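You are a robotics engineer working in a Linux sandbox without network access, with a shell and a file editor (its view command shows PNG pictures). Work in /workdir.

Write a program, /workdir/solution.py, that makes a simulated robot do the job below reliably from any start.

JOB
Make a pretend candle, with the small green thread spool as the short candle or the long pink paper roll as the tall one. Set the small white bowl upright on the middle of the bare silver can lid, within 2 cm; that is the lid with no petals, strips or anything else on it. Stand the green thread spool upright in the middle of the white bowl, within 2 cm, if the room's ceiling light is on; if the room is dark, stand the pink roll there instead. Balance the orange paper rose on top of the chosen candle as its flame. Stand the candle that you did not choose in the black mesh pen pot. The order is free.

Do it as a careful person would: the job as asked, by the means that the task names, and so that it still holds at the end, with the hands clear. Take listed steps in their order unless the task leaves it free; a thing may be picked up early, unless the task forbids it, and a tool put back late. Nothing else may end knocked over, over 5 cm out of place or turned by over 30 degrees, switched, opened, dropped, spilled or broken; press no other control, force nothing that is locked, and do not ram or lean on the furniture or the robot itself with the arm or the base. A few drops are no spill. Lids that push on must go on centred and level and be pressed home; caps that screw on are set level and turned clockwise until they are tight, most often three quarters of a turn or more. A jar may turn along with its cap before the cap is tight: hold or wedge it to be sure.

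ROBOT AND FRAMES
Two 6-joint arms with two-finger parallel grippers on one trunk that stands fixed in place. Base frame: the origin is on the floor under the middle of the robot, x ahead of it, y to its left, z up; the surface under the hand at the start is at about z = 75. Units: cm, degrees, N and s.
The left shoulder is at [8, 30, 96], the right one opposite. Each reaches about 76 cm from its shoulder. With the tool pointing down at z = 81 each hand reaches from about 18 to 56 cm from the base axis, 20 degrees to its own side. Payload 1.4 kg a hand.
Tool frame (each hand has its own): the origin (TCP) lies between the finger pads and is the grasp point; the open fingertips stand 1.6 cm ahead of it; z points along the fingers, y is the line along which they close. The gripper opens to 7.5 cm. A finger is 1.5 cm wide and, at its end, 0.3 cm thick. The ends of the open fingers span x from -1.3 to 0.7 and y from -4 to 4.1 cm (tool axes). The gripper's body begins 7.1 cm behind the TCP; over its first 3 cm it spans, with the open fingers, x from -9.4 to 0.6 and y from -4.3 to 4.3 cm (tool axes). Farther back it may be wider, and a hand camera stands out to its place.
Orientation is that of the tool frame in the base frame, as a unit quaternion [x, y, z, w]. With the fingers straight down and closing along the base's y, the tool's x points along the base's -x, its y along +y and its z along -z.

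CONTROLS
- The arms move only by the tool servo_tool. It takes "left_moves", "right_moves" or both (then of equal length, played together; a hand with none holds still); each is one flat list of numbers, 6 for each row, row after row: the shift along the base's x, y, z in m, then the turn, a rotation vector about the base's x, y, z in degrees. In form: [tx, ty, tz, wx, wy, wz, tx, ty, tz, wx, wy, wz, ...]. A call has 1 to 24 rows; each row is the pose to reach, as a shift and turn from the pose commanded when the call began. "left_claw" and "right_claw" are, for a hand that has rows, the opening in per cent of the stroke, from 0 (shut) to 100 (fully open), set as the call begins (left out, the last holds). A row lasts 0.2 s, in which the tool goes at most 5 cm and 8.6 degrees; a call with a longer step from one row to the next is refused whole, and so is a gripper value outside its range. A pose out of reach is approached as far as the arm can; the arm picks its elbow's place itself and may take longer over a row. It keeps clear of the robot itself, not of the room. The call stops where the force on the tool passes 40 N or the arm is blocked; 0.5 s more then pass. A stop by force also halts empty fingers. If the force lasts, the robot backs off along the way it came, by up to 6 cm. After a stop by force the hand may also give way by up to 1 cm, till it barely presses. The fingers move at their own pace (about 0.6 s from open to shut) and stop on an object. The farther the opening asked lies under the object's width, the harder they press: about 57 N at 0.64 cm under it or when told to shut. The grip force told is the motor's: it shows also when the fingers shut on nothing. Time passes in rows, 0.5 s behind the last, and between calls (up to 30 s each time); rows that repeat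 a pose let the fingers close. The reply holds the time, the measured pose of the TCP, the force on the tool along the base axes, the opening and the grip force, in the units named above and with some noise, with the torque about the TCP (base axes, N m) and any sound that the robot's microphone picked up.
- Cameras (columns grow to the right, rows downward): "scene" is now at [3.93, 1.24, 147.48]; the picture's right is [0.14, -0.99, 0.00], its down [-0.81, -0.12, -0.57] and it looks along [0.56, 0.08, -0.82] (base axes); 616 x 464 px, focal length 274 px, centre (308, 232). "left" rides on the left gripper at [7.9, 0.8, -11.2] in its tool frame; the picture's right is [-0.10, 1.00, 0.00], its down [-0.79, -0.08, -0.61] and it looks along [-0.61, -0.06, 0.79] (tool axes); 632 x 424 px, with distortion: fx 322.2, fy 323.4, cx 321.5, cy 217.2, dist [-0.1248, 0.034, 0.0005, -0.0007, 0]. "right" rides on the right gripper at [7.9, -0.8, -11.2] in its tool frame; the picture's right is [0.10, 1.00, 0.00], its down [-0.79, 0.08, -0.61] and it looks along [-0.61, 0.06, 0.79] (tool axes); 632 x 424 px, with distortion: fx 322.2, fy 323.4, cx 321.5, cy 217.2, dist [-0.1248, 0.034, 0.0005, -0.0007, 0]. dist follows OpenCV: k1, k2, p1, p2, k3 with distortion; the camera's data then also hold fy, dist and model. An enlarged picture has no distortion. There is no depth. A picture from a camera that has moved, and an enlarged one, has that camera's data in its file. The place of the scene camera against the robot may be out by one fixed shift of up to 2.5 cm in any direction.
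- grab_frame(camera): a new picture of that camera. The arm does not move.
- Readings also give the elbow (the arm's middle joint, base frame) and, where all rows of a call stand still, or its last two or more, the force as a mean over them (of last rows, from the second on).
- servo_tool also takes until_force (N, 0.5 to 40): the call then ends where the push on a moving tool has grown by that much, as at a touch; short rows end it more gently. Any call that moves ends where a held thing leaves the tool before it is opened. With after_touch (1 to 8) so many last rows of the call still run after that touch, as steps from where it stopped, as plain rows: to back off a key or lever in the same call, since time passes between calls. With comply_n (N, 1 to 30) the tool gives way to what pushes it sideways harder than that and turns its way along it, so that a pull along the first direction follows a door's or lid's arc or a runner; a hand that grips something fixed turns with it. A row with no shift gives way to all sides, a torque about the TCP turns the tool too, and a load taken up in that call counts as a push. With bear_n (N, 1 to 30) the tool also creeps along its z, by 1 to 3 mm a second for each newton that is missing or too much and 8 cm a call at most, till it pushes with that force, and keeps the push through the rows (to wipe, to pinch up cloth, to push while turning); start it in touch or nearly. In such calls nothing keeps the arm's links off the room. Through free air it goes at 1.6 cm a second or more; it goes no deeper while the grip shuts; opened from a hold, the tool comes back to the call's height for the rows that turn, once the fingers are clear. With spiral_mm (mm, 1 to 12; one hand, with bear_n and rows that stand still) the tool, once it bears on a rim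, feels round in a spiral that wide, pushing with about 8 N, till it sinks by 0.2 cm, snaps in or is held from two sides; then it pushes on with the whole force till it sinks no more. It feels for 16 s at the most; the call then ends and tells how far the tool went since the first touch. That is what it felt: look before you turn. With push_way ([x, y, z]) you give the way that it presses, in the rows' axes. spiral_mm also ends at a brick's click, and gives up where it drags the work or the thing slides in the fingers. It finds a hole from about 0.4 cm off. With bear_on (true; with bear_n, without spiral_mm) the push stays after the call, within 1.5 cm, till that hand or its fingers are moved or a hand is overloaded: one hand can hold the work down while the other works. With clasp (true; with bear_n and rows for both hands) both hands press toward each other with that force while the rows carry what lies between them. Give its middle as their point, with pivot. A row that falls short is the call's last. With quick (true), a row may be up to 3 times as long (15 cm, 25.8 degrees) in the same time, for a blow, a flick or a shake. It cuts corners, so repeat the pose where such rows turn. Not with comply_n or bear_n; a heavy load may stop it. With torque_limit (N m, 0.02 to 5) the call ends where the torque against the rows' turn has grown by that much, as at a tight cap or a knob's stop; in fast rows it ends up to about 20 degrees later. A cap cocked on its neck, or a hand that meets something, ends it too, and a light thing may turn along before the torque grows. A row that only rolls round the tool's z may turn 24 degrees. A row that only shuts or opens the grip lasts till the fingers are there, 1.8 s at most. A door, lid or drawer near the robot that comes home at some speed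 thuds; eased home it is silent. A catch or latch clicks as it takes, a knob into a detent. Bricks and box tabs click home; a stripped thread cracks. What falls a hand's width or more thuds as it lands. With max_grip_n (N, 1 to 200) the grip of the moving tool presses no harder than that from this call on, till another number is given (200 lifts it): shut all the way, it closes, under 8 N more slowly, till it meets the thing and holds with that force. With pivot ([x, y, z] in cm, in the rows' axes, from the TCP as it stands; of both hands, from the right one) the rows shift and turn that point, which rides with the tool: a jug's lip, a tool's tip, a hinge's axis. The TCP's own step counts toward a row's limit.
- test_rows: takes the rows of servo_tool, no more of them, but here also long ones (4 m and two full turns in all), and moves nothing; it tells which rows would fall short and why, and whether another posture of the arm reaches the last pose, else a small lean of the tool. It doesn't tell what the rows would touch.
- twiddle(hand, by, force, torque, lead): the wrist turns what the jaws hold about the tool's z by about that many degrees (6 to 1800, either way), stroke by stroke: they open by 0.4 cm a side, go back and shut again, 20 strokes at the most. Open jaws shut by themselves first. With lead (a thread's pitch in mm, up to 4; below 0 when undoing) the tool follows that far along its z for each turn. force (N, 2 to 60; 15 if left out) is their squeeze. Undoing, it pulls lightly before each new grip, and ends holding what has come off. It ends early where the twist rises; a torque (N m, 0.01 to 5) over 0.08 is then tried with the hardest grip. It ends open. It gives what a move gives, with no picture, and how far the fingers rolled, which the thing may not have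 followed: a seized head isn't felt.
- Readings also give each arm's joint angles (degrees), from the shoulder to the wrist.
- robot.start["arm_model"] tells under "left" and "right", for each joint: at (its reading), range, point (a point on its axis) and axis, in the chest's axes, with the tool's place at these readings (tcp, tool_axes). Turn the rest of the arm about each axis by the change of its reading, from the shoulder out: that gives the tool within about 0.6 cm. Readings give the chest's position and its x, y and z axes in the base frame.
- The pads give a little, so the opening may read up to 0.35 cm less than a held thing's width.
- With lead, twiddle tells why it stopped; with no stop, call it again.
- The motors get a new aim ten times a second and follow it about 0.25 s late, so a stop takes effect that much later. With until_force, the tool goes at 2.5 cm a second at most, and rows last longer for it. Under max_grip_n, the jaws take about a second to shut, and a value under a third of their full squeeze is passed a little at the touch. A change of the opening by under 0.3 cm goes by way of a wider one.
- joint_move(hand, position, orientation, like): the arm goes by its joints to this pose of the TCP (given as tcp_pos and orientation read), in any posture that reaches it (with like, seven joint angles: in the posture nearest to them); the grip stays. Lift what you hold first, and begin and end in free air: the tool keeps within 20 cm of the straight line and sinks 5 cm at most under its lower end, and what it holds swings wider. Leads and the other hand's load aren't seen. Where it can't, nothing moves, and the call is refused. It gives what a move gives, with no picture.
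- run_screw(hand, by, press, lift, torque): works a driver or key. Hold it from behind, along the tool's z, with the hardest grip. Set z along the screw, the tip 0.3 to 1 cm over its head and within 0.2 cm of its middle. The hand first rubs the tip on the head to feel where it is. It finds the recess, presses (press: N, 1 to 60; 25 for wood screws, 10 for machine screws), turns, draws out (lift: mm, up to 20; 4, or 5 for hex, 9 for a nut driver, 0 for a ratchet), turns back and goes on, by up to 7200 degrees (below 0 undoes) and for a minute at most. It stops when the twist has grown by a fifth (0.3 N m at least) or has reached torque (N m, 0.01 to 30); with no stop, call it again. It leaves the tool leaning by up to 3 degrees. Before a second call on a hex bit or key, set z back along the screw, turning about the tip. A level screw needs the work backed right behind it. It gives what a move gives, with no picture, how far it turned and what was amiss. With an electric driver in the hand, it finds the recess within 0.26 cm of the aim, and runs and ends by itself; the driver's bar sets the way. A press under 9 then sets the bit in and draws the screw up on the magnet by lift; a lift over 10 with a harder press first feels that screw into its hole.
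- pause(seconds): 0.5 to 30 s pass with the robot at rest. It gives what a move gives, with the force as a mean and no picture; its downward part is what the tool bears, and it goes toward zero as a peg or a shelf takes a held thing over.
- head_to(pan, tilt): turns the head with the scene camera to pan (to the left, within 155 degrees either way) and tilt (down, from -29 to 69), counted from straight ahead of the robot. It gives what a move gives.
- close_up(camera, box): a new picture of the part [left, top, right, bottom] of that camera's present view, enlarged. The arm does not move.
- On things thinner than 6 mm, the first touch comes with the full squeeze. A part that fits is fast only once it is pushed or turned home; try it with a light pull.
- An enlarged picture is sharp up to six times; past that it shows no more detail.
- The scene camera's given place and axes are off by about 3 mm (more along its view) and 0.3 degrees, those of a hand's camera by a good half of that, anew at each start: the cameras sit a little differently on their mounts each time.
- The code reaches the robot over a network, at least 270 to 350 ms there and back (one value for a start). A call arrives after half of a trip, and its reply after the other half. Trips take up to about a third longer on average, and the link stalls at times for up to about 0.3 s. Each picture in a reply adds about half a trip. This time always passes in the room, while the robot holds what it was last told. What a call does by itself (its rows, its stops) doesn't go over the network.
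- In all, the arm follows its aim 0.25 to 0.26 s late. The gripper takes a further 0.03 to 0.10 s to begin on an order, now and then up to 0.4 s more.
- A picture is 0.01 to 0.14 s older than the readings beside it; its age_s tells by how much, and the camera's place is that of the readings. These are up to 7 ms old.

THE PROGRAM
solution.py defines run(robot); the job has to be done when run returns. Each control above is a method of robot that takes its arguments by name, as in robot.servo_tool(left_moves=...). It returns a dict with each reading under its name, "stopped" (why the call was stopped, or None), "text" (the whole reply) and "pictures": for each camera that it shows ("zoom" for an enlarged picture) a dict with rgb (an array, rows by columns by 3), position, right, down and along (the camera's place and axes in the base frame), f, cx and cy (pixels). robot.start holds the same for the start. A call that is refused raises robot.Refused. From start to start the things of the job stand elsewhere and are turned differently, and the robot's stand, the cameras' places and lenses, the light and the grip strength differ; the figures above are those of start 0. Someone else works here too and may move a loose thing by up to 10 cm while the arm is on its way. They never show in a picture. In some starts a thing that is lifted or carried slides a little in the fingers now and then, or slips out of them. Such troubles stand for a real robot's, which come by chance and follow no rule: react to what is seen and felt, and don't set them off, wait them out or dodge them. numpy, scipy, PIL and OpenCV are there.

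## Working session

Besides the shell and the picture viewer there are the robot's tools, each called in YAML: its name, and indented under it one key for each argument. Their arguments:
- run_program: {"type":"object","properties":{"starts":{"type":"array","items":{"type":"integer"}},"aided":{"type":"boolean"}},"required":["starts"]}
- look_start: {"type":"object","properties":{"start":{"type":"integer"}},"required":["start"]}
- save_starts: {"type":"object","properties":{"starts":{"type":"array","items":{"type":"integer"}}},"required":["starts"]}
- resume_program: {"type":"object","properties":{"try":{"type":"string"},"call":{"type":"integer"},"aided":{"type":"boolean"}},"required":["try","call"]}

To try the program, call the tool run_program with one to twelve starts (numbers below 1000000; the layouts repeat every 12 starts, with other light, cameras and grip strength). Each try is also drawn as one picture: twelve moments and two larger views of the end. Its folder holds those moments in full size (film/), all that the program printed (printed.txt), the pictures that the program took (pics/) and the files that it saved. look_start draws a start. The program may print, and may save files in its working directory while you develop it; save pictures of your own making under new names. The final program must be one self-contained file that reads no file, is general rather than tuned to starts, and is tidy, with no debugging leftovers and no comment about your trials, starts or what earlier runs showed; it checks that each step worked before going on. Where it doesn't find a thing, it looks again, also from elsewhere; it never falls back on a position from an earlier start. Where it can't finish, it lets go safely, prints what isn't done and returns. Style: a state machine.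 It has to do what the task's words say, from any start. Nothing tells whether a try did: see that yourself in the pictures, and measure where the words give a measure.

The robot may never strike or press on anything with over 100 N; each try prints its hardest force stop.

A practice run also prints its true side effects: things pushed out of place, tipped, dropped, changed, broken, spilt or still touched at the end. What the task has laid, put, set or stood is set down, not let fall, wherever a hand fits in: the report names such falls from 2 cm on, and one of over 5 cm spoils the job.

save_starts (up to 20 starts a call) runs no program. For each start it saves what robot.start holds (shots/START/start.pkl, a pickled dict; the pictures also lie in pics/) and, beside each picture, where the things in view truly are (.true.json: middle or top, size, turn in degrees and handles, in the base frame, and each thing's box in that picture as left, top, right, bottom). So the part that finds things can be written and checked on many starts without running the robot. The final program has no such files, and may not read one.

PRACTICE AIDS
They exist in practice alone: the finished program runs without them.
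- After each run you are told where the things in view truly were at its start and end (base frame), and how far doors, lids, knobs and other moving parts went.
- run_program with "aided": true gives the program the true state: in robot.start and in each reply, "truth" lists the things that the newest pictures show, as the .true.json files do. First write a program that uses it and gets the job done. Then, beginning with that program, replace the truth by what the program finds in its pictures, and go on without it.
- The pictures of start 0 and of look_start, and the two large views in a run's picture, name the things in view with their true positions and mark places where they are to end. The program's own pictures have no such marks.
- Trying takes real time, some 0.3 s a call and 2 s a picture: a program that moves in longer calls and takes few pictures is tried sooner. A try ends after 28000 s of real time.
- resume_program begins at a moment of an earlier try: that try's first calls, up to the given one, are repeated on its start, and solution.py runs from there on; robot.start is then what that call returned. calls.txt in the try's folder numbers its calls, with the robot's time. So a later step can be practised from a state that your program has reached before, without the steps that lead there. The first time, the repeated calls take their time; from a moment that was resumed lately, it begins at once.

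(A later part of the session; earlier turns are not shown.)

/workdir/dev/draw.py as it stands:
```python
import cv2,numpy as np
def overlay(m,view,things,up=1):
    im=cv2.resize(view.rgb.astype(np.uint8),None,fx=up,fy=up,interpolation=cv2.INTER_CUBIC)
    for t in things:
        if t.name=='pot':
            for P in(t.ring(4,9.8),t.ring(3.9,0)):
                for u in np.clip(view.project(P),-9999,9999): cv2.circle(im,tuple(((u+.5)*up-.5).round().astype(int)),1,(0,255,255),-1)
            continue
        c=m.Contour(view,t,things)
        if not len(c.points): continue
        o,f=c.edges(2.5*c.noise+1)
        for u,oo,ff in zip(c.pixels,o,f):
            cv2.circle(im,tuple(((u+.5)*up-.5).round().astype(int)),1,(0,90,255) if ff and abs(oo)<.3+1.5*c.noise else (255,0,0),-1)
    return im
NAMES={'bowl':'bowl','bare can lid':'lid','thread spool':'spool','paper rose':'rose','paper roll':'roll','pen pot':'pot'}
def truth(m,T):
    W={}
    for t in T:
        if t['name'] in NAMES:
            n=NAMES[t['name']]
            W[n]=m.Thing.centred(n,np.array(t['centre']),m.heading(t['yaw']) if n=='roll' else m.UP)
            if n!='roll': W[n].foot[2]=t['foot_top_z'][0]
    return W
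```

```bash
cd /workdir && cat src/b_vision.py
```

```text
# ---------------------------------------------------------------- pictures

EDGE_STEP = {'bright': 0.06, 'pink': 0.1, 'orange': 0.1, 'green': 0.05}
BLOOM = {'bright': 0.25, 'pink': 0.6, 'orange': 0.1, 'green': 0.0}     # pixels by which a tint spreads
DARK = 45       # mean grey value of a picture of an unlit room, at most


class View:
    """A picture with its camera, and the hands (pose, opening) that may be in it."""

    def __init__(self, picture, correction, hands=()):
        self.rgb = picture['rgb'].astype(np.float32)
        self.rgb *= max(1, DARK / (self.rgb.mean() + 1))
        self.size = np.array(self.rgb.shape[1::-1])
        axes = np.array([picture['right'], picture['down'], picture['along']]).T
        self.camera = correction @ Pose(np.array(picture['position']), axes)
        self.focal = np.array([picture['f'], picture.get('fy', picture['f'])])
        self.centre = np.array([picture['cx'], picture['cy']]) - 0.5
        self.distortion = picture.get('dist', (0, 0))[:2]
        self.hands = hands
        self.tints = {}

    @property
    def eye(self):
        return self.camera.p

    def depth(self, points):
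        return (points - self.eye) @ self.camera.R[:, 2]

    def scale(self, point):
        """Pixels per cm at a point."""
        return self.focal[0] / max(self.depth(point), 5.0)

    def bend(self, flat):
        r2 = np.sum(flat * flat, axis=-1, keepdims=True)
        return 1 + r2 * (self.distortion[0] + r2 * self.distortion[1])

    def project(self, points):
        local = (points - self.eye) @ self.camera.R
        flat = local[..., :2] / np.maximum(local[..., 2:], 1.0)
        return self.centre + self.focal * flat * self.bend(flat)

    def at_height(self, pixels, z):
        """Where pixels lie, if they lie at the height z."""
        flat = bent = (pixels - self.centre) / self.focal
        for _ in range(4):
            flat = bent / self.bend(flat)
        rays = flat @ self.camera.R[:, :2].T + self.camera.R[:, 2]
        return self.eye + rays * (z - self.eye[2]) / np.minimum(rays[..., 2:], -0.05)

    def shows(self, points, border=4):
        pixels = self.project(points)
        return np.all((pixels > border) & (pixels < self.size - border), axis=-1) & (self.depth(points) > 3)

    def tint(self, name):
        """How bright, pink, orange or green each pixel is, on a scale of about 0 to 1."""
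        if not self.tints:
            r, g, b = cv2.split(cv2.GaussianBlur(self.rgb, (0, 0), 0.7))
            level = np.maximum(np.maximum(r, g), b) + 25
            tints = {'bright': np.minimum(g, (r + b) / 2) / 255,
                     'pink': np.minimum(r - g, 2 * b - 1.4 * g) / level,
                     'orange': np.minimum(np.minimum(r - b, 3 * (g - b)), 2 * (r - g)) / level,
                     'green': (g - np.maximum(r, b)) / level,
                     'colourful': (level - 25 - np.minimum(np.minimum(r, g), b)) / level}
            self.tints = {key: np.maximum(value, 0) for key, value in tints.items()}
        return self.tints[name]


def sample(image, pixels):
    grid = np.atleast_2d(pixels[..., 0]).astype(np.float32), np.atleast_2d(pixels[..., 1]).astype(np.float32)
    values = cv2.remap(image, *grid, cv2.INTER_LINEAR, borderMode=cv2.BORDER_REPLICATE)
    return values.reshape(pixels.shape[:-1])


class Contour:
    """The part of a thing's outline that a view should show."""

    def __init__(self, view, thing, others):
        self.view, self.thing = view, thing
        self.scale = view.scale(thing.middle)
        parts = [thing.outline(view.eye, *outline[1:]) for outline in thing.shape.outlines]
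        points, normals = (np.concatenate(column) for column in zip(*parts))
        part = np.concatenate([np.full(len(p), i) for i, (p, _) in enumerate(parts)])
        seen = view.shows(points)
        sides = points[:, None] + normals[:, None] * np.array([[0.12], [-0.3]])
        sight = sides[:, :, None] + unit(view.eye - sides)[:, :, None] * np.arange(0.15, 14, 0.2)[:, None]
        if len(parts) > 1:
            seen &= thing.distance(sight[:, 0]).min(axis=1) > 0.04
        for other in others:
            if other.name not in (thing.name, 'lid'):
                seen &= other.distance(sight[:, :, 2:]).min(axis=(1, 2)) > 0.12
        for pose, opening in view.hands:
            seen &= ~hand_hides(pose, opening, view.eye, points, 0.15 + 3 / self.scale)
        self.points, self.part = points[seen], part[seen]
        self.pixels = view.project(self.points)
        along = view.project(self.points + 0.01 * np.cross(normals[seen], unit(self.points - view.eye)))
        outward = view.project(self.points + 0.01 * normals[seen]) - self.pixels
        self.normals = unit((along - self.pixels) @ np.array([[0, 1], [-1, 0]]))
        self.normals *= np.sign(np.sum(self.normals * outward, axis=1))[:, None]
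        self.noise = 0.7 + thing.shape.roughness * self.scale
        self.usable = np.sum(self.part == 0) >= 6

    def steps(self, shifts, width):
        """How much the tint falls outwards across the outline, at shifted places, in least steps."""
        result = np.zeros(shifts.shape[:2])
        for index, (name, *_) in enumerate(self.thing.shape.outlines):
            rows = self.part == index
            if rows.any():
                places = (self.pixels + BLOOM[name] * self.normals)[rows, None] + shifts[rows]
                step = width * self.normals[rows, None]
                image = self.view.tint(name)
                result[rows] = (sample(image, places - step) - sample(image, places + step)) / EDGE_STEP[name]
        return result

    def slide(self, reach):
        """Offsets along the normals from sliding the whole outline to where it fits best."""
        span = np.linspace(-reach, reach, 31)
        shifts = np.array(list(product(span, span)))
        steps = self.steps(np.broadcast_to(shifts, (len(self.points), *shifts.shape)), 2 + reach / 12)
        fit = np.clip(steps, -3, 3).mean(axis=0) - 0.4 * (norm(shifts) / reach) ** 2
        return self.normals @ shifts[fit.argmax()], np.full(len(self.points), fit.max() > 0.8)

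    def edges(self, reach):
        """Offsets along the normals to the strongest edges nearby, and where there is one."""
        span = np.arange(-np.ceil(reach), np.ceil(reach) + 0.1, 0.25)
        steps = self.steps(self.normals[:, None] * span[:, None], 1.0)
        best = np.argmax(steps * (1 - 0.3 * (span / span[-1]) ** 2), axis=1)
        found = (steps[np.arange(len(best)), best] > 1) & (best > 0) & (best < len(span) - 1)
        return span[best], found

    def support(self):
        offsets, found = self.edges(2.5 * self.noise + 1)
        close = found & (np.abs(offsets) < 0.3 + 1.5 * self.noise)
        return max(close.mean(), close[self.part == 0].mean())


def support(views, thing, others):
    """The share of the thing's outline that the views bear out, or None if too little is in view."""
    contours = [Contour(view, thing, others) for view in views]
    shares = [contour.support() for contour in contours if contour.usable]
    return float(np.mean(shares)) if shares else None


def register(views, things, others, pivot, spread, reach, axes=np.eye(3)):
    """The rigid motion of things that fits their outlines to the views.

    spread is the expected size of the three shifts and the three turns about pivot, along axes;
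    reach is how far the outlines may be off, in cm.
    """
    weight = np.diag(1 / np.square(spread))
    state = np.zeros(6)
    for stage in range(5):
        motion = Pose.about(pivot, axes @ state[:3], axes @ state[3:])
        moved = [thing.moved(motion) for thing in things]
        fixed = [other for other in others if all(other.name != thing.name for thing in things)]
        rows = []
        for view, thing in product(views, moved):
            contour = Contour(view, thing, moved + fixed)
            if not contour.usable:
                continue
            slack = max(contour.noise, reach * contour.scale * (0.1, 0.1, 0.04, 0, 0)[stage])
            offsets, found = (contour.slide(max(reach * contour.scale, 4)) if stage == 0
                              else contour.edges(2.5 * slack + 1))
            arms = contour.points - pivot - axes @ state[:3]
            moves = [*axes.T, *(np.radians(np.cross(axis, arms)) for axis in axes.T)]
            slopes = [np.sum((view.project(contour.points + 0.01 * move) - contour.pixels)
                             * contour.normals, axis=1) / 0.01 for move in moves]
            share = min(1.0, 12 / len(offsets))
            rows.append(np.column_stack([*slopes, offsets, np.full(len(offsets), slack), found * share]))
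        if not rows:
            break
        table = np.concatenate(rows)
        slopes, (offsets, slack, share) = table[:, :6], table[:, 6:].T
        change = np.zeros(6)
        for widen in (8, 4, 2, 1, 1, 1):
            trust = share / (slack ** 2 + ((offsets - slopes @ change) / widen) ** 2)
            change = np.linalg.solve(slopes.T * trust @ slopes + weight,
                                     slopes.T * trust @ offsets - weight @ state)
        state += change
    return Pose.about(pivot, axes @ state[:3], axes @ state[3:])


def landmark_motion(view, landmarks, others, pivot, spread, reach):
    """The motion that brings the landmarks to where the view shows them, and the ones that bear it out.

    Any of them may have been moved since it was surveyed, so each is also left out in turn.
    """
    fixed = [other for other in others if all(other is not thing for thing in landmarks)]
    landmarks = [thing for thing in landmarks if view.shows(thing.points(), -20 * reach).any()]
    best_score, best = -np.inf, None
    for chosen in (landmarks, [], *combinations(landmarks, max(len(landmarks) - 1, 0))):
        motion = register([view], chosen, others, pivot, spread, reach)
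        moved = [thing.moved(motion) for thing in landmarks]
        shares = [support([view], thing, moved + fixed) or 0 for thing in moved]
        score = np.sum(np.square(shares)) - (norm(motion.apply(pivot[None])[0] - pivot) / (0.75 * reach)) ** 2
        if score > best_score:
            best_score, best = score, (motion, [thing for thing, share in zip(moved, shares) if share > 0.4])
    motion, borne_out = best
    return register([view], borne_out, others, pivot, spread, 0.8) @ motion, borne_out


# How freely a thing is fitted: shifts along and turns about the base axes.
RESTING = (3, 3, 0.01, 0.01, 0.01, 20)
LOOSE = (1.5, 1.5, 0.7, 12, 12, 12)
STANDING = (1.5, 1.5, 0.01, 5, 5, 5)
# The same for a thing in the fingers, along and about the tool's axes.
IN_HAND = {'bowl': (0.6, 0.3, 0.5, 5, 8, 5), 'spool': (0.5, 0.3, 0.5, 3, 8, 3),
           'rose': (0.3, 0.3, 0.2, 1, 2, 1), 'roll': (0.5, 0.3, 0.05, 1, 1.5, 2)}
SURE = 0.55
BLUR_GAIN = 0.4     # blur makes things look this much nearer to the head camera


def refit(views, thing, others, spread=RESTING, reach=1.0, axes=np.eye(3)):
    """The thing as the views show it, and the support for that. A fit that loses support is dropped."""
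    fitted = thing.moved(register(views, [thing], others, thing.middle, spread, reach, axes))
    before, after = support(views, thing, others), support(views, fitted, others)
    return (thing, before) if (before or 0) > (after or 0) + 0.1 else (fitted, after)


# ---------------------------------------------------------------- finding things

CELL = 0.25
GRID = np.stack(np.meshgrid(np.arange(16, 70, CELL), np.arange(-62, 62, CELL), indexing='ij'), axis=-1)


def grid_at(z):
    return np.dstack([GRID, np.full(GRID.shape[:2], z)])


def ring_mean(image, radius):
    """The mean of a map of the table round a circle about each cell."""
    span = np.arange(-int(radius / CELL) - 2, int(radius / CELL) + 3)
    kernel = np.maximum(1 - np.abs(np.hypot(*np.meshgrid(span, span)) - radius / CELL), 0)
    return cv2.filter2D(image, -1, (kernel / kernel.sum()).astype(np.float32))


def peaks(score, least, count):
    cells = np.argwhere((score == ndimage.maximum_filter(score, 17)) & (score > least))
    return sorted(map(tuple, cells), key=lambda cell: -score[cell])[:count]


def table_level(view):
    return float(np.median(view.tint('bright')))


def find_pot(view, last):
    """The pen pot and its score: two thin dark rings, one over the other, on a dark foot.

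    It is believed more readily where it was last seen.
    """
    shape = SHAPES['pot']
    bright = view.tint('bright')
    size = 2 * int(0.55 * view.scale(view.at_height(view.size / 2, TABLE))) + 1
    closed = cv2.morphologyEx(bright, cv2.MORPH_CLOSE, cv2.getStructuringElement(cv2.MORPH_ELLIPSE, (size, size)))
    lines = np.minimum((closed - bright) / (closed + 0.02), 0.35)
    scores = []
    for height, radius in ((shape.height - 0.5, 3.85), (0.3, 3.7)):
        grid = grid_at(TABLE + height)
        flat = sample(lines, view.project(grid)) * view.shows(grid).astype(np.float32)
        scores.append(ring_mean(flat, radius) - ring_mean(flat, radius + 0.9))
    foot = ring_mean(sample(bright, view.project(grid)), 2.5)
    score = np.minimum(*scores) + (scores[0] + scores[1]) / 2
    if last:
        score[apart(grid, last.foot) < 1] *= 1.5
    score[(foot > 1.3 * table_level(view)) | ~view.shows(grid, 30)] = 0
    cell = np.unravel_index(score.argmax(), score.shape)
    return Thing('pot', grid_at(TABLE)[cell], UP), float(score[cell])


def looks_like(view, thing):
    """Tell the smooth white bowl from the ridged lid, and both from cloth and anything coloured."""
    bright = view.tint('bright')
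    height = thing.shape.height
    rings = np.array([view.project(thing.ring(radius, height, 36)) for radius in np.arange(3.0, 4.35, 0.15)])
    values = sample(bright, rings)
    ridges = np.median(np.abs(np.diff(values, 2, axis=0)).mean(axis=0) / (values.mean(axis=0) + 0.01))
    if np.median(values) < 1.3 * table_level(view):
        return False
    if thing.name == 'bowl':
        return ridges < 0.025 and np.median(sample(view.tint('colourful'), rings)) < 0.22
    face = np.array([view.project(thing.ring(radius, height, 36)) for radius in (0.5, 1.5, 2.5, 3.5)])
    bare = np.mean(sample(view.tint('colourful'), face) > 0.35) < 0.04
    around = sample(bright, view.project(thing.ring(5.6, height, 36)))
    return ridges >= 0.025 and bare and np.percentile(around, 75) < 0.8 * np.median(values)


def discs(view, name):
    """The bright discs of the size of the bowl or the lid, as such things standing on the table."""
    shape = SHAPES[name]
    flat = np.log(sample(view.tint('bright'), view.project(grid_at(TABLE + shape.height))) + 0.05)
    score = ring_mean(flat, shape.radius - 0.6) - ring_mean(flat, shape.radius + 0.6)
    score[~view.shows(grid_at(TABLE + shape.height), 30)] = 0
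    return [Thing(name, grid_at(TABLE)[cell], UP) for cell in peaks(score, 0.25, 3)]


# Tint, its least strength, and the smallest and largest area in square cm.
PATCHES = {'roll': ('pink', 0.22, 6, 70), 'rose': ('orange', 0.3, 7, 45), 'spool': ('green', 0.12, 0.4, 13)}


def patches(view, name):
    """The pixels of each patch that has the thing's colour and about its size."""
    if name not in PATCHES:
        return [view.project(disc.points()) for disc in discs(view, name)]
    tint, level, smallest, largest = PATCHES[name]
    labels, _ = ndimage.label(view.tint(tint) > level, np.ones((3, 3)))
    sizes = np.bincount(labels.ravel())
    found = []
    for label in 1 + np.argsort(-sizes[1:])[:12]:
        pixels = np.argwhere(labels == label)[:, ::-1].astype(float)
        place = view.at_height(pixels.mean(axis=0), TABLE + 2)
        if smallest < len(pixels) / view.scale(place) ** 2 < largest and place[0] < GRID[-1, 0, 0]:
            found.append(pixels)
    return found


def ends(points):
    """The two ends of a long, thin cloud of points."""
    middle = points.mean(axis=0)
    axis = np.linalg.svd(points - middle, full_matrices=False)[2][0]
    return middle + np.outer(np.percentile((points - middle) @ axis, (1, 99)), axis)


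def roll_between(a, b):
    return Thing.centred('roll', (a + b) / 2, unit(b - a) * (1 if b[2] >= a[2] else -1))


HOLDERS = {'lid': (), 'bowl': ('lid',), 'spool': ('lid', 'bowl', 'pot'),
           'roll': ('bowl', 'pot'), 'rose': ('lid', 'bowl', 'spool', 'roll')}


def resting(view, name, pixel, axis, world):
    """The ways in which the thing can rest on something with its middle at pixel."""
    shape = SHAPES[name]
    rise = shape.height / 2 if abs(axis[2]) > 0.5 else shape.radius
    holders = [world[holder] for holder in HOLDERS[name] if holder in world]
    ways = [Thing.centred(name, view.at_height(pixel, TABLE + rise), axis)]
    for holder in holders:
        middle = view.at_height(pixel, holder.seat[2] + rise)
        if holder.tilt < 20 and apart(middle, holder.seat) < max(holder.shape.radius - 1, 2.0):
            ways = ways[holder.name == 'lid':] + [Thing.centred(name, middle, axis)]
    return [way for way in ways if all(way.gap(holder) > -0.25 for holder in holders)]


def standing_rolls(view, pixels, world):
    """The ways in which a pink patch can be the roll standing in the bowl or the pot."""
    shape = SHAPES['roll']
    ways = []
    for holder in (world[holder] for holder in HOLDERS['roll'] if holder in world):
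        along = unit(view.project(holder.seat + 10 * UP) - view.project(holder.seat))
        reach = pixels @ along
        tip = pixels[reach > reach.max() - 1.5 * shape.radius * view.scale(holder.seat)].mean(axis=0)
        for lean in (0, 15, 27):
            top = view.at_height(tip, holder.seat[2] + shape.height * np.cos(np.radians(lean)))
            side = unit((top - holder.seat) * (1, 1, 0))
            axis = UP * np.cos(np.radians(lean)) + side * np.sin(np.radians(lean))
            roll = Thing('roll', top - axis * shape.height, axis)
            if apart(roll.foot, holder.seat) < 4:
                ways.append(roll)
    return ways


def guesses(view, name, world):
    """The level or upright poses in which the view may be showing the thing."""
    if name in ('bowl', 'lid'):
        for disc in discs(view, name):
            yield from resting(view, name, view.project(disc.middle), UP, world)
        return
    for pixels in patches(view, name):
        if name == 'roll':
            lying = roll_between(*ends(view.at_height(pixels, TABLE + SHAPES[name].radius)))
            if all(apart(lying.points(), world[holder].foot).min() > 2.5 for holder in HOLDERS[name] if holder in world):
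                yield lying
            yield from standing_rolls(view, pixels, world)
        else:
            for axis in (UP, *map(heading, range(0, 180, 30))) if name == 'spool' else (UP,):
                yield from resting(view, name, pixels.mean(axis=0), axis, world)


def slanting_guesses(head, hand, name):
    """The poses in which two views may be showing a thing that leans on another."""
    heights = TABLE + np.arange(1, 12, 0.25)
    for pixels in patches(head, name):
        if name == 'roll':
            rays = [[head.at_height(end, z) for z in heights[::2]] for end in ends(pixels)]
            yield roll_between(*max(product(*rays), key=lambda pair: (
                sample(hand.tint('pink'), hand.project(np.linspace(*pair))).mean()
                - 0.05 * abs(norm(pair[0] - pair[1]) - SHAPES[name].height))))
            continue
        ray = np.array([head.at_height(pixels.mean(axis=0), z) for z in heights])
        for other in patches(hand, name):
            misses = norm(hand.project(ray) - other.mean(axis=0)) / hand.scale(ray[0])
            if misses.min() < 2:
                for tilt, yaw in product((25, 60), range(0, 360, 45)):
                    yield Thing.centred(name, ray[misses.argmin()], turn(heading(yaw) * tilt) @ UP)


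def settle(views, guess, others):
    """Fit a guess to the views, keeping it on what it rests on."""
    standing = guess.name == 'roll' and not guess.lying
    return refit(views, guess, others, STANDING if standing else RESTING, 1.5)


def is_lid_covered(world):
    return 'lid' in world and 'bowl' in world and apart(world['lid'].foot, world['bowl'].foot) < 7


def find(views, name, world):
    """Search views from one camera for a thing; None if they do not show it for sure."""
    if name == 'pot':
        pot, score = max((find_pot(view, world.get(name)) for view in views), key=lambda result: result[1])
        return pot if score > 0.16 else None
    best, best_share = None, SURE
    others = list(world.values())
    for view in views:
        for guess in [*(other for other in others if other.name == name), *guesses(view, name, world)]:
            thing, _ = settle([view], guess, others)
            share = support(views, thing, others) or 0
            if share <= best_share or not view.shows(thing.points(), 2).all():
                continue
            if name in PATCHES or guess is world.get('lid') and is_lid_covered(world) or looks_like(view, thing):
                best, best_share = thing, share
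    return best


def triangulate(head, hand, name, world):
    """Find a thing in whatever pose it has, from two views taken from different sides."""
    others = list(world.values())
    best, best_score = None, SURE
    level = [(*settle([head, hand], guess, others), 0.12) for guess in guesses(head, name, world)]
    slanting = [(*refit([head, hand], guess, others, LOOSE, 1.0), 0) for guess in slanting_guesses(head, hand, name)]
    for thing, share, bonus in level + slanting:
        possible = thing.bottom > TABLE - 1 and all(thing.gap(other) > -0.8 for other in others)
        if share is not None and share + bonus > best_score and possible:
            best, best_score = thing, share + bonus
    return best


def height_error(views, things):
    """How much too high the views' camera is taken to be, judged by how large things look."""
    errors = []
    for thing in things:
        for view in views:
            if view.shows(thing.points()).all():
                fitted, _ = refit([view], thing, things, (5, 5, 5, 0.01, 0.01, 20))
                errors.append(fitted.middle[2] - thing.middle[2] - BLUR_GAIN)
    return float(np.clip(np.mean(errors), -2.5, 2.5)) if errors else 0.0


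def clutter_map(view, things):
    """The pixels of a view that show something other than bare table and the job's things."""
    patch = view.project(grid_at(TABLE)[48:160:4, 120:-120:4])
    level = np.median(sample(view.tint('bright'), patch))
    mask = ((view.tint('bright') > 1.65 * level) | (view.tint('colourful') > 0.3)).astype(np.uint8)
    pixels = np.stack(np.meshgrid(*map(np.arange, view.size)), axis=-1)
    mask[view.at_height(pixels, TABLE)[..., 0] < TABLE_EDGE + 4] = 0
    for thing in things:
        hull = cv2.convexHull(view.project(thing.points()).astype(np.int32))
        cv2.fillConvexPoly(mask, hull, 0)
        cv2.polylines(mask, [hull], True, 0, 7)
    return cv2.GaussianBlur(cv2.dilate(mask, np.ones((9, 9))).astype(np.float32), (0, 0), 3)
```

```bash
cd /workdir && cat dev/hook.py; ls runs; ls dev; ls runs/019* | head -30
```

```text
# ================= dev hook
import sys, pickle, traceback, time as _time
sys.path.insert(0, '/workdir/dev')
import draw as _draw
_m = sys.modules.get(__name__) or type(sys)('m')
_m = type(sys)('m'); _m.__dict__.update(globals())
np.set_printoptions(suppress=True, linewidth=200, precision=2)
_log = open('dev.txt', 'w', buffering=1); _servo = []; _job = []; _truth = {}
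class _Views:
    def __init__(s): s.n = 0; s.f = open('views.pkl', 'wb')
    def __len__(s): return s.n
    def append(s, item):
        tag, v, ev, tr = item
        pickle.dump(dict(tag=tag, jpg=cv2.imencode('.png', v.rgb.astype(np.uint8))[1], cam=(v.camera.p, v.camera.R), focal=v.focal, centre=v.centre, dist=v.distortion, hands=[(p.p, p.R, o) for p, o in v.hands], things=[(t.name, t.foot, t.axis) for t in ev], truth=tr), s.f); s.f.flush(); s.n += 1
    def extend(s, items):
        for i in items: s.append(i)
_views = _Views(); _pending = []
def _say(*a): print(*a, file=_log)
class _Spy:
    def __init__(s, r): s._r = r; s.start = r.start; s.Refused = r.Refused; s.n = 0; s.clock = 0
    def __getattr__(s, k):
        f = getattr(s._r, k)
        def g(**kw):
            s.n += 1
            r = f(**kw)
            s.clock = r.get('clock', s.clock)
            for t in r.get('truth') or []:
                if t['name'] in _draw.NAMES: _truth[_draw.NAMES[t['name']]] = t
            if k == 'servo_tool':
                h = 'left' if 'left_moves' in kw else 'right'; rows = np.reshape(kw[h + '_moves'], (-1, 6))
                _servo.append((h, rows, {k: v for k, v in r.items() if k not in ('pictures', 'truth', 'text')}))
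                _say(f'    #{s.n} {h[0]} {len(rows)}', rows[-1, :3] * 100, rows[-1, 3:].round(0), '->', np.array(r[h + '_tcp_pos']), 'F', np.array(r[h + '_ft_force']).round(0), 'w', r[h + '_gripper_width'], r['stopped'] or '', ('SOUND ' + r['text'].split('sound')[1][:80].replace('\n', ' ')) if 'sound' in r['text'] else '')
            return r
        return g
def _err(t):
    if t.name not in _truth: return ''
    T = _truth[t.name]; return f"{t.name}{t.middle - T['centre']}t{t.tilt:.0f}/{T['tilt']}"
def _wrap(name):
    f = getattr(Job, name)
    def g(self, *a, **k):
        if not _job: _job.append(self)
        if name.upper() in State.__members__: _say(f'{name.upper()} #{self.robot.n} t={self.robot.clock}')
        t0 = _time.process_time()
        try: r = f(self, *a, **k)
        except Trouble as e:
            _say('  TROUBLE', name, e); raise
        if name == 'look':
            arm = a[0]; ev = self.everything()
            _say('  look', len(_views), 'err', arm.error.p, turn_vector(arm.error.R).round(1), {t.name: round(s, 2) for t in ev if t.name != 'pot' for s in [support([r], t, ev)] if s is not None})
            _views.append(('look', r, ev, dict(_truth)))
        if name == 'check_load': _say('  load', self.arm.hold.middle, self.arm.hold.axis, _err(self.arm.held), support([a[0]], self.arm.held, self.everything()))
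        if name in ('confirm', 'check_pot'):
            n = a[1] if name == 'confirm' else 'pot'
            _say('  confirm', r, _err(self.world[n]), _err(self.arm.held) if n == 'pot' else '')
            if n == 'pot': _views.append(('pot', self._zoom, self.everything(), dict(_truth)))
        if name == 'zoom_on': self._zoom = r
        if name == 'update':
            if r: _say('  lost', r)
            for v in a[0]:
                if not hasattr(v, 'kept') and v.eye[2] > 135: v.kept = 1; _pending.append(v)
        if name in ('survey', 'search', 'retry', 'approach'):
            if name != 'approach': _say('  world', len(_views), 'missing', self.missing(), ' '.join(_err(t) or f'{t.name}{t.foot}t{t.tilt:.0f}' for t in self.world.values()))
            _views.extend(('survey', v, self.everything(), dict(_truth)) for v in _pending); _pending.clear()
        if name == 'decide' and r is State.APPROACH: _say('  plan', self.plan.thing.name, self.plan.holder, self.arm.side, self.plan.goal.middle, self.plan.goal.axis, 'pick', self.plan.pick.p, self.plan.pick.R[:, 2])
        return r
    setattr(Job, name, g)
for _n in 'survey inspect search decide approach grasp carry aim set_down release recover retry let_go look confirm check_pot check_load update zoom_on'.split(): _wrap(_n)
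_tri = triangulate
def triangulate(head, hand, name, world):
    r = _tri(head, hand, name, world); ev = [*world.values(), *([r] if r else [])]
    _say('  triangulate', len(_views), r and (_err(r), r.middle, r.axis), _truth.get(name)); _views.extend(('tri', v, ev, dict(_truth)) for v in (head, hand)); return r
_lower = Arm.lower
def _low(self, goal, *a):
    r = _lower(self, goal, *a); _say('  touch', r, self.pose.p - goal.p); return r
Arm.lower = _low
_run = run
def run(robot):
    try: _run(_Spy(robot))
    except Exception: traceback.print_exc(file=_log); print(traceback.format_exc()[-700:])
    finally:
        import resource; _say('MAXRSS MB', resource.getrusage(resource.RUSAGE_SELF).ru_maxrss // 1024, 'cpu', round(_time.process_time()))
        pickle.dump(_truth, open('truth.pkl', 'wb')); pickle.dump(({k: v for k, v in robot.start.items() if k != 'pictures'}, _servo), open('servo.pkl', 'wb'))
002_start7
009_start0
009_start1
009_start10
009_start11
009_start2
009_start3
009_start4
009_start5
009_start6
009_start7
009_start8
009_start9
010_start0
011_start1
011_start2
011_start3
011_start4
012_start10
012_start11
012_start5
012_start6
012_start7
012_start8
012_start9
013_start13
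013_start14
013_start15
013_start16
013_start17
013_start18
013_start19
013_start20
013_start21
013_start22
013_start23
013_start25
014_start10000
014_start11001
014_start12002
014_start13003
014_start14004
014_start15005
015_start11006
015_start12002
015_start12012
015_start13007
015_start16008
015_start17009
015_start18010
015_start19011
016_start17009
016_start26
016_start27
016_start28
016_start30
016_start31
016_start32
016_start33
017_start20002
017_start21000
017_start22007
017_start23001
017_start24010
017_start25003
017_start26006
017_start27005
018_start11006
018_start30003
018_start31001
018_start33010
018_start37008
018_start41004
019_start36
019_start39
019_start42
019_start45
__pycache__
build.sh
cal.py
dark.py
draw.py
fault.py
fault2.py
hook.py
lib.py
main.py
main_old.py
mont.py
pnp.py
show.py
sum.py
t1.py
t10.py
t11.py
t12.py
t13.py
t14.py
t15.py
t2.py
t3.py
t4.py
t5.py
t6.py
t7.py
t8.py
t9.py
t_false.py
t_find.py
t_lid.py
t_look.py
t_look2.py
vl.py
runs/019_start36:
calls.txt
dev.txt
film
film.png
pics
printed.txt
servo.pkl
solution.py
truth.pkl
views.pkl

runs/019_start39:
calls.txt
dev.txt
film
film.png
pics
printed.txt
servo.pkl
solution.py
truth.pkl
views.pkl

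runs/019_start42:
calls.txt
dev.txt
film
film.png
pics
```

```bash
cd /workdir && for s in 36 39 42 45; do echo == $s; cat runs/019_start$s/printed.txt | head -40; done; grep -v '^    #' runs/019_start42/dev.txt | sed -n 1,120p | cut -c1-220
```

```text
== 36
The room is lit, so the spool is the candle.
Moving the bowl to the lid with the left hand.
Moving the roll to the bowl with the right hand.
Moving the rose to the roll with the right hand.
Trouble while in APPROACH: the rose is not where it was
Taking a closer look at the rose.
Moving the rose to the roll with the right hand.
Not done: the spool is not on or in the pot.
== 39
The room is lit, so the spool is the candle.
Moving the bowl to the lid with the left hand.
Moving the roll to the bowl with the right hand.
Trouble while in APPROACH: the roll is not where it was
Taking a closer look at the roll.
Moving the roll to the bowl with the right hand.
Taking a closer look at the roll.
Moving the rose to the roll with the left hand.
Trouble while in APPROACH: the left hand has no free way
Taking a closer look at the rose.
Moving the rose to the roll with the left hand.
Trouble while in APPROACH: the left hand has no free way
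Taking a closer look at the rose.
Moving the rose to the roll with the left hand.
Trouble while in APPROACH: the left hand has no free way
Taking a closer look at the rose.
Moving the rose to the roll with the left hand.
Trouble while in APPROACH: the left hand has no free way
Taking a closer look at the rose.
Moving the rose to the roll with the left hand.
Trouble while in APPROACH: the left hand has no free way
Taking a closer look at the rose.
Moving the rose to the roll with the left hand.
Trouble while in APPROACH: the left hand has no free way
Taking a closer look at the rose.
Moving the rose to the roll with the left hand.
Trouble while in APPROACH: the left hand has no free way
Taking a closer look at the rose.
Moving the rose to the roll with the left hand.
Trouble while in APPROACH: the left hand has no free way
Taking a closer look at the rose.
Not done: the rose is not on or in the roll.
Not done: the spool is not on or in the pot.
== 42
The room is lit, so the spool is the candle.
Moving the bowl to the lid with the left hand.
Moving the roll to the bowl with the right hand.
Trouble while in SET_DOWN: something holds the right hand up
Trouble while in SET_DOWN: something holds the right hand up
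Trouble while in SET_DOWN: something holds the right hand up
Moving the roll to the bowl with the left hand.
Moving the rose to the roll with the left hand.
Not done: the spool is not on or in the pot.
== 45
The room is lit, so the spool is the candle.
Moving the bowl to the lid with the left hand.
Moving the roll to the bowl with the right hand.
Moving the rose to the roll with the right hand.
Not done: the spool is not on or in the pot.
SURVEY #0 t=0
  world 0 missing [] pot[-1.45  1.4   0.  ]t0/0 bowl[-1.26  1.11 -0.05]t0/0 lid[-1.29  1.19 -0.  ]t0/0 rose[-1.41  1.26  0.  ]t0/0 spool[-1.16  1.21  0.05]t0/0 roll[-1.24  1.25  0.  ]t90/0
INSPECT #6 t=10.6
DECIDE #6 t=10.6
  plan bowl lid left [42.61 12.19 77.  ] [0. 0. 1.] pick [41.17 22.78 78.1 ] [ 0.25  0.18 -0.95]
APPROACH #6 t=10.6
  look 2 err [-1.31  1.42  0.1 ] [ 1.5 -0.7 -0.9] {'bowl': 1.0, 'lid': 0.97}
  confirm True bowl[-1.26  1.11 -0.05]t0/0 
  look 3 err [-1.31  1.39  0.1 ] [ 1.6 -0.5 -0.9] {'bowl': 1.0, 'lid': 0.94}
  confirm True bowl[-1.25  1.11 -0.05]t0/0 
GRASP #15 t=35.1
  look 5 err [-1.35  1.22 -0.05] [ 1.5 -0.5 -1.1] {'lid': 0.93, 'bowl': 0.35}
  load [-0.18  3.61  2.48] [-0.18  0.3  -0.94] bowl[-1.42  0.99 -0.07]t3/3 1.0
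CARRY #20 t=41.6
AIM #22 t=45.8
  look 6 err [-1.13  1.6  -0.12] [ 1.2 -1.2 -0.9] {'lid': 1.0, 'bowl': 1.0}
  load [-0.15  3.58  2.56] [-0.18  0.3  -0.94] bowl[-1.41  1.12 -0.08]t1/1 1.0
  confirm True lid[-1.29  1.19 -0.  ]t0/0 
  look 7 err [-1.3   1.37 -0.04] [ 2. -1. -1.] {'lid': 0.68, 'bowl': 1.0}
  load [-0.16  3.59  2.53] [-0.18  0.31 -0.93] bowl[-1.51  0.88  0.04]t1/1 1.0
  confirm True lid[-1.28  1.19 -0.  ]t0/0 
SET_DOWN #25 t=48.0
  touch False [-0.02  0.01 -0.07]
RELEASE #33 t=57.3
  look 8 err [-1.31  1.42 -0.19] [ 1.2 -1.5 -0.9] {'lid': 1.0, 'rose': 1.0, 'roll': 1.0, 'bowl': 1.0}
  confirm True bowl[-1.41  1.02 -0.  ]t0/0 
SURVEY #37 t=62.7
  world 9 missing [] pot[-1.45  1.4   0.  ]t0/0 lid[-1.18  1.32 -0.  ]t0/0 rose[-1.42  1.25  0.  ]t0/0 spool[-1.15  1.21  0.05]t0/0 roll[-1.23  1.25  0.  ]t90/0 bowl[-1.22  1.15 -0.  ]t0/0
INSPECT #46 t=74.4
DECIDE #46 t=74.4
  plan roll bowl right [42.88 12.35 86.05] [0. 0. 1.] pick [30.51 -7.29 76.9 ] [ 0.  0. -1.]
APPROACH #46 t=74.4
  look 12 err [-0.68  0.54 -0.21] [-2.5  0.3 -3.8] {'lid': 0.73, 'rose': 1.0, 'roll': 1.0}
  confirm True roll[-1.23  1.26  0.  ]t90/0 
  look 13 err [-0.78  0.66 -0.25] [-2.4  0.3 -3.6] {'roll': 0.73}
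  confirm True roll[-1.23  1.25  0.  ]t90/0 
GRASP #53 t=99.2
  look 15 err [-0.78  0.66 -0.25] [-2.4  0.3 -3.6] {'roll': 0.2}
  load [ 6.1  -0.09  0.61] [ 1.   -0.   -0.01] roll[-1.31  1.34  0.06]t89/1 0.6206896551724138
CARRY #58 t=106.0
AIM #64 t=120.0
  look 16 err [-0.78  0.66 -0.25] [-2.4  0.3 -3.6] {'roll': 0.67}
  load [ 6.07 -0.05  0.62] [-1.    0.01  0.01] roll[-0.63  0.39  0.81]t1/90 0.9333333333333333
  confirm None bowl[-1.22  1.15 -0.  ]t0/0 
  look 17 err [-0.78  0.66 -0.25] [-2.4  0.3 -3.6] {'roll': 0.7}
  load [ 5.96 -0.02  0.63] [-1.    0.01  0.02] roll[-0.74  0.34  0.9 ]t1/91 0.9
  confirm None bowl[-1.22  1.15 -0.  ]t0/0 
SET_DOWN #67 t=122.3
  TROUBLE set_down something holds the right hand up
RECOVER #79 t=135.5
  world 18 missing [] pot[-1.45  1.4   0.  ]t0/0 lid[-1.18  1.32 -0.  ]t0/0 rose[-1.42  1.25  0.  ]t0/0 spool[-1.15  1.21  0.05]t0/0 bowl[-1.25  1.1  -0.  ]t0/0
CARRY #85 t=141.3
AIM #86 t=144.2
  look 20 err [-0.78  0.66 -0.25] [-2.4  0.3 -3.6] {'roll': 0.87}
  load [6.02 0.02 0.65] [-1.    0.    0.02] roll[-0.57  0.53  0.78]t1/91 1.0
  confirm None bowl[-1.25  1.1  -0.  ]t0/0 
  look 21 err [-0.78  0.66 -0.25] [-2.4  0.3 -3.6] {'roll': 0.9}
  load [5.95 0.05 0.66] [-1.   -0.    0.03] roll[-0.58  0.61  0.8 ]t0/91 1.0
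  confirm None bowl[-1.25  1.1  -0.  ]t0/0 
SET_DOWN #90 t=147.7
  TROUBLE set_down something holds the right hand up
RECOVER #103 t=162.0
  world 22 missing [] pot[-1.45  1.4   0.  ]t0/0 lid[-1.28  1.22 -0.  ]t0/0 rose[-1.42  1.25  0.  ]t0/0 spool[-1.15  1.21  0.05]t0/0 bowl[-1.23  1.19 -0.  ]t0/0
CARRY #109 t=167.9
AIM #110 t=170.4
  look 24 err [-0.78  0.66 -0.25] [-2.4  0.3 -3.6] {'roll': 0.63}
  load [5.94 0.16 0.68] [-1.   -0.    0.03] roll[-0.67  0.74  0.87]t2/91 1.0
  confirm None bowl[-1.23  1.19 -0.  ]t0/0 
  look 25 err [-0.78  0.66 -0.25] [-2.4  0.3 -3.6] {'roll': 0.63}
  load [5.9  0.07 0.69] [-1.   -0.01  0.04] roll[-0.65  0.76  0.75]t1/90 1.0
  confirm None bowl[-1.23  1.19 -0.  ]t0/0 
SET_DOWN #114 t=174.2
  TROUBLE set_down something holds the right hand up
RECOVER #126 t=187.4
  world 26 missing [] pot[-1.45  1.4   0.  ]t0/0 lid[-1.38  1.22 -0.  ]t0/0 rose[-1.42  1.25  0.  ]t0/0 spool[-1.15  1.21  0.05]t0/0 bowl[-0.93  1.09 -0.  ]t0/0
CARRY #129 t=192.0
AIM #133 t=203.3
  look 26 err [-0.44 -0.89  0.05] [-2.3 -0.   0.2] {'lid': 0.8, 'bowl': 1.0, 'roll': 1.0}
  load [5.94 0.12 0.69] [-1.   -0.01  0.04] roll[-0.33  0.39 -0.09]t90/17 1.0
  look 27 err [-0.53 -0.92  0.04] [-3.1 -0.3  0.3] {'lid': 0.84, 'bowl': 1.0, 'roll': 1.0}
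  load [5.92 0.08 0.7 ] [-1.   -0.01  0.04] roll[-0.49  0.3   0.01]t92/16 1.0
SET_DOWN #137 t=206.8
  touch True [-0.    0.05  0.07]
RELEASE #147 t=218.4
  look 28 err [-1.01 -0.92  0.15] [-2.3 -0.6 -0. ] {'lid': 0.76, 'spool': 0.1, 'bowl': 1.0, 'roll': 1.0}
  confirm True roll[-0.77  0.38  0.  ]t90/0 
SURVEY #151 t=224.0
  world 29 missing [] pot[-1.45  1.4   0.  ]t0/0 lid[-1.38  1.22 -0.  ]t0/0 rose[-1.42  1.25  0.  ]t0/0 spool[-1.15  1.21  0.05]t0/0 bowl[-1.23  1.12 -0.  ]t0/0 roll[-1.24  1.22  0.  ]t90/0
INSPECT #159 t=236.6
DECIDE #159 t=236.6
  plan roll bowl left [41.87 12.72 86.05] [0. 0. 1.] pick [31.22 -2.07 77.1 ] [ 0.01  0.17 -0.98]
APPROACH #159 t=236.6
  look 32 err [-0.73  0.52 -0.51] [ 3.5  0.3 -2.1] {'roll': 1.0}
  confirm True roll[-1.24  1.2   0.  ]t90/0 
  look 33 err [-0.84  0.59 -0.48] [ 3.4  0.4 -2. ] {'roll': 1.0}
  confirm True roll[-1.24  1.2   0.  ]t90/0 
GRASP #170 t=264.3
  look 35 err [-0.84  0.59 -0.48] [ 3.4  0.4 -2. ] {'roll': 0.41}
  load [ 3.02 -0.07  1.19] [ 0.99 -0.    0.17] roll[-1.19  1.55  0.02]t89/2 1.0
CARRY #175 t=271.4
AIM #178 t=281.8
  look 36 err [-0.84  0.59 -0.48] [ 3.4  0.4 -2. ] {'roll': 0.63}
  load [ 3.04 -0.12  1.22] [-0.99 -0.   -0.16] roll[-1.12  1.01 -1.39]t1/92 0.7333333333333333
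  confirm None bowl[-1.23  1.12 -0.  ]t0/0 
  look 37 err [-0.84  0.59 -0.48] [ 3.4  0.4 -2. ] {'roll': 0.7}
  load [ 2.72 -0.12  1.5 ] [-0.99  0.01 -0.17] roll[-0.99  0.71 -1.22]t1/92 0.8064516129032258
  confirm None bowl[-1.23  1.12 -0.  ]t0/0 
SET_DOWN #183 t=287.2
  touch False [-0.04  0.02 -0.19]
RELEASE #190 t=294.4
  look 38 err [-1.27  0.99 -0.03] [ 1.5 -0.4  0.3] {'roll': 1.0}
  confirm True roll[-1.27  0.7  -0.05]t0/90 
SURVEY #193 t=298.4
  world 39 missing [] pot[-1.45  1.4   0.  ]t0/0 lid[-1.38  1.22 -0.  ]t0/0 rose[-1.42  1.24  0.  ]t0/0 spool[-1.15  1.21  0.05]t0/0 bowl[-1.25  1.12 -0.  ]t0/0 roll[-1.36  1.14 -0.05]t2/90
INSPECT #202 t=309.9
DECIDE #202 t=309.9
  plan rose roll left [41.36 13.06 97.44] [0. 0. 1.] pick [ 34.38 -19.66  77.08] [-0.22 -0.6  -0.77]
APPROACH #202 t=309.9
  look 42 err [-1.06  0.99 -0.59] [ 1.6 -0.5 -0.2] {'rose': 1.0}
  confirm True rose[-1.42  1.24  0.  ]t0/0 
```

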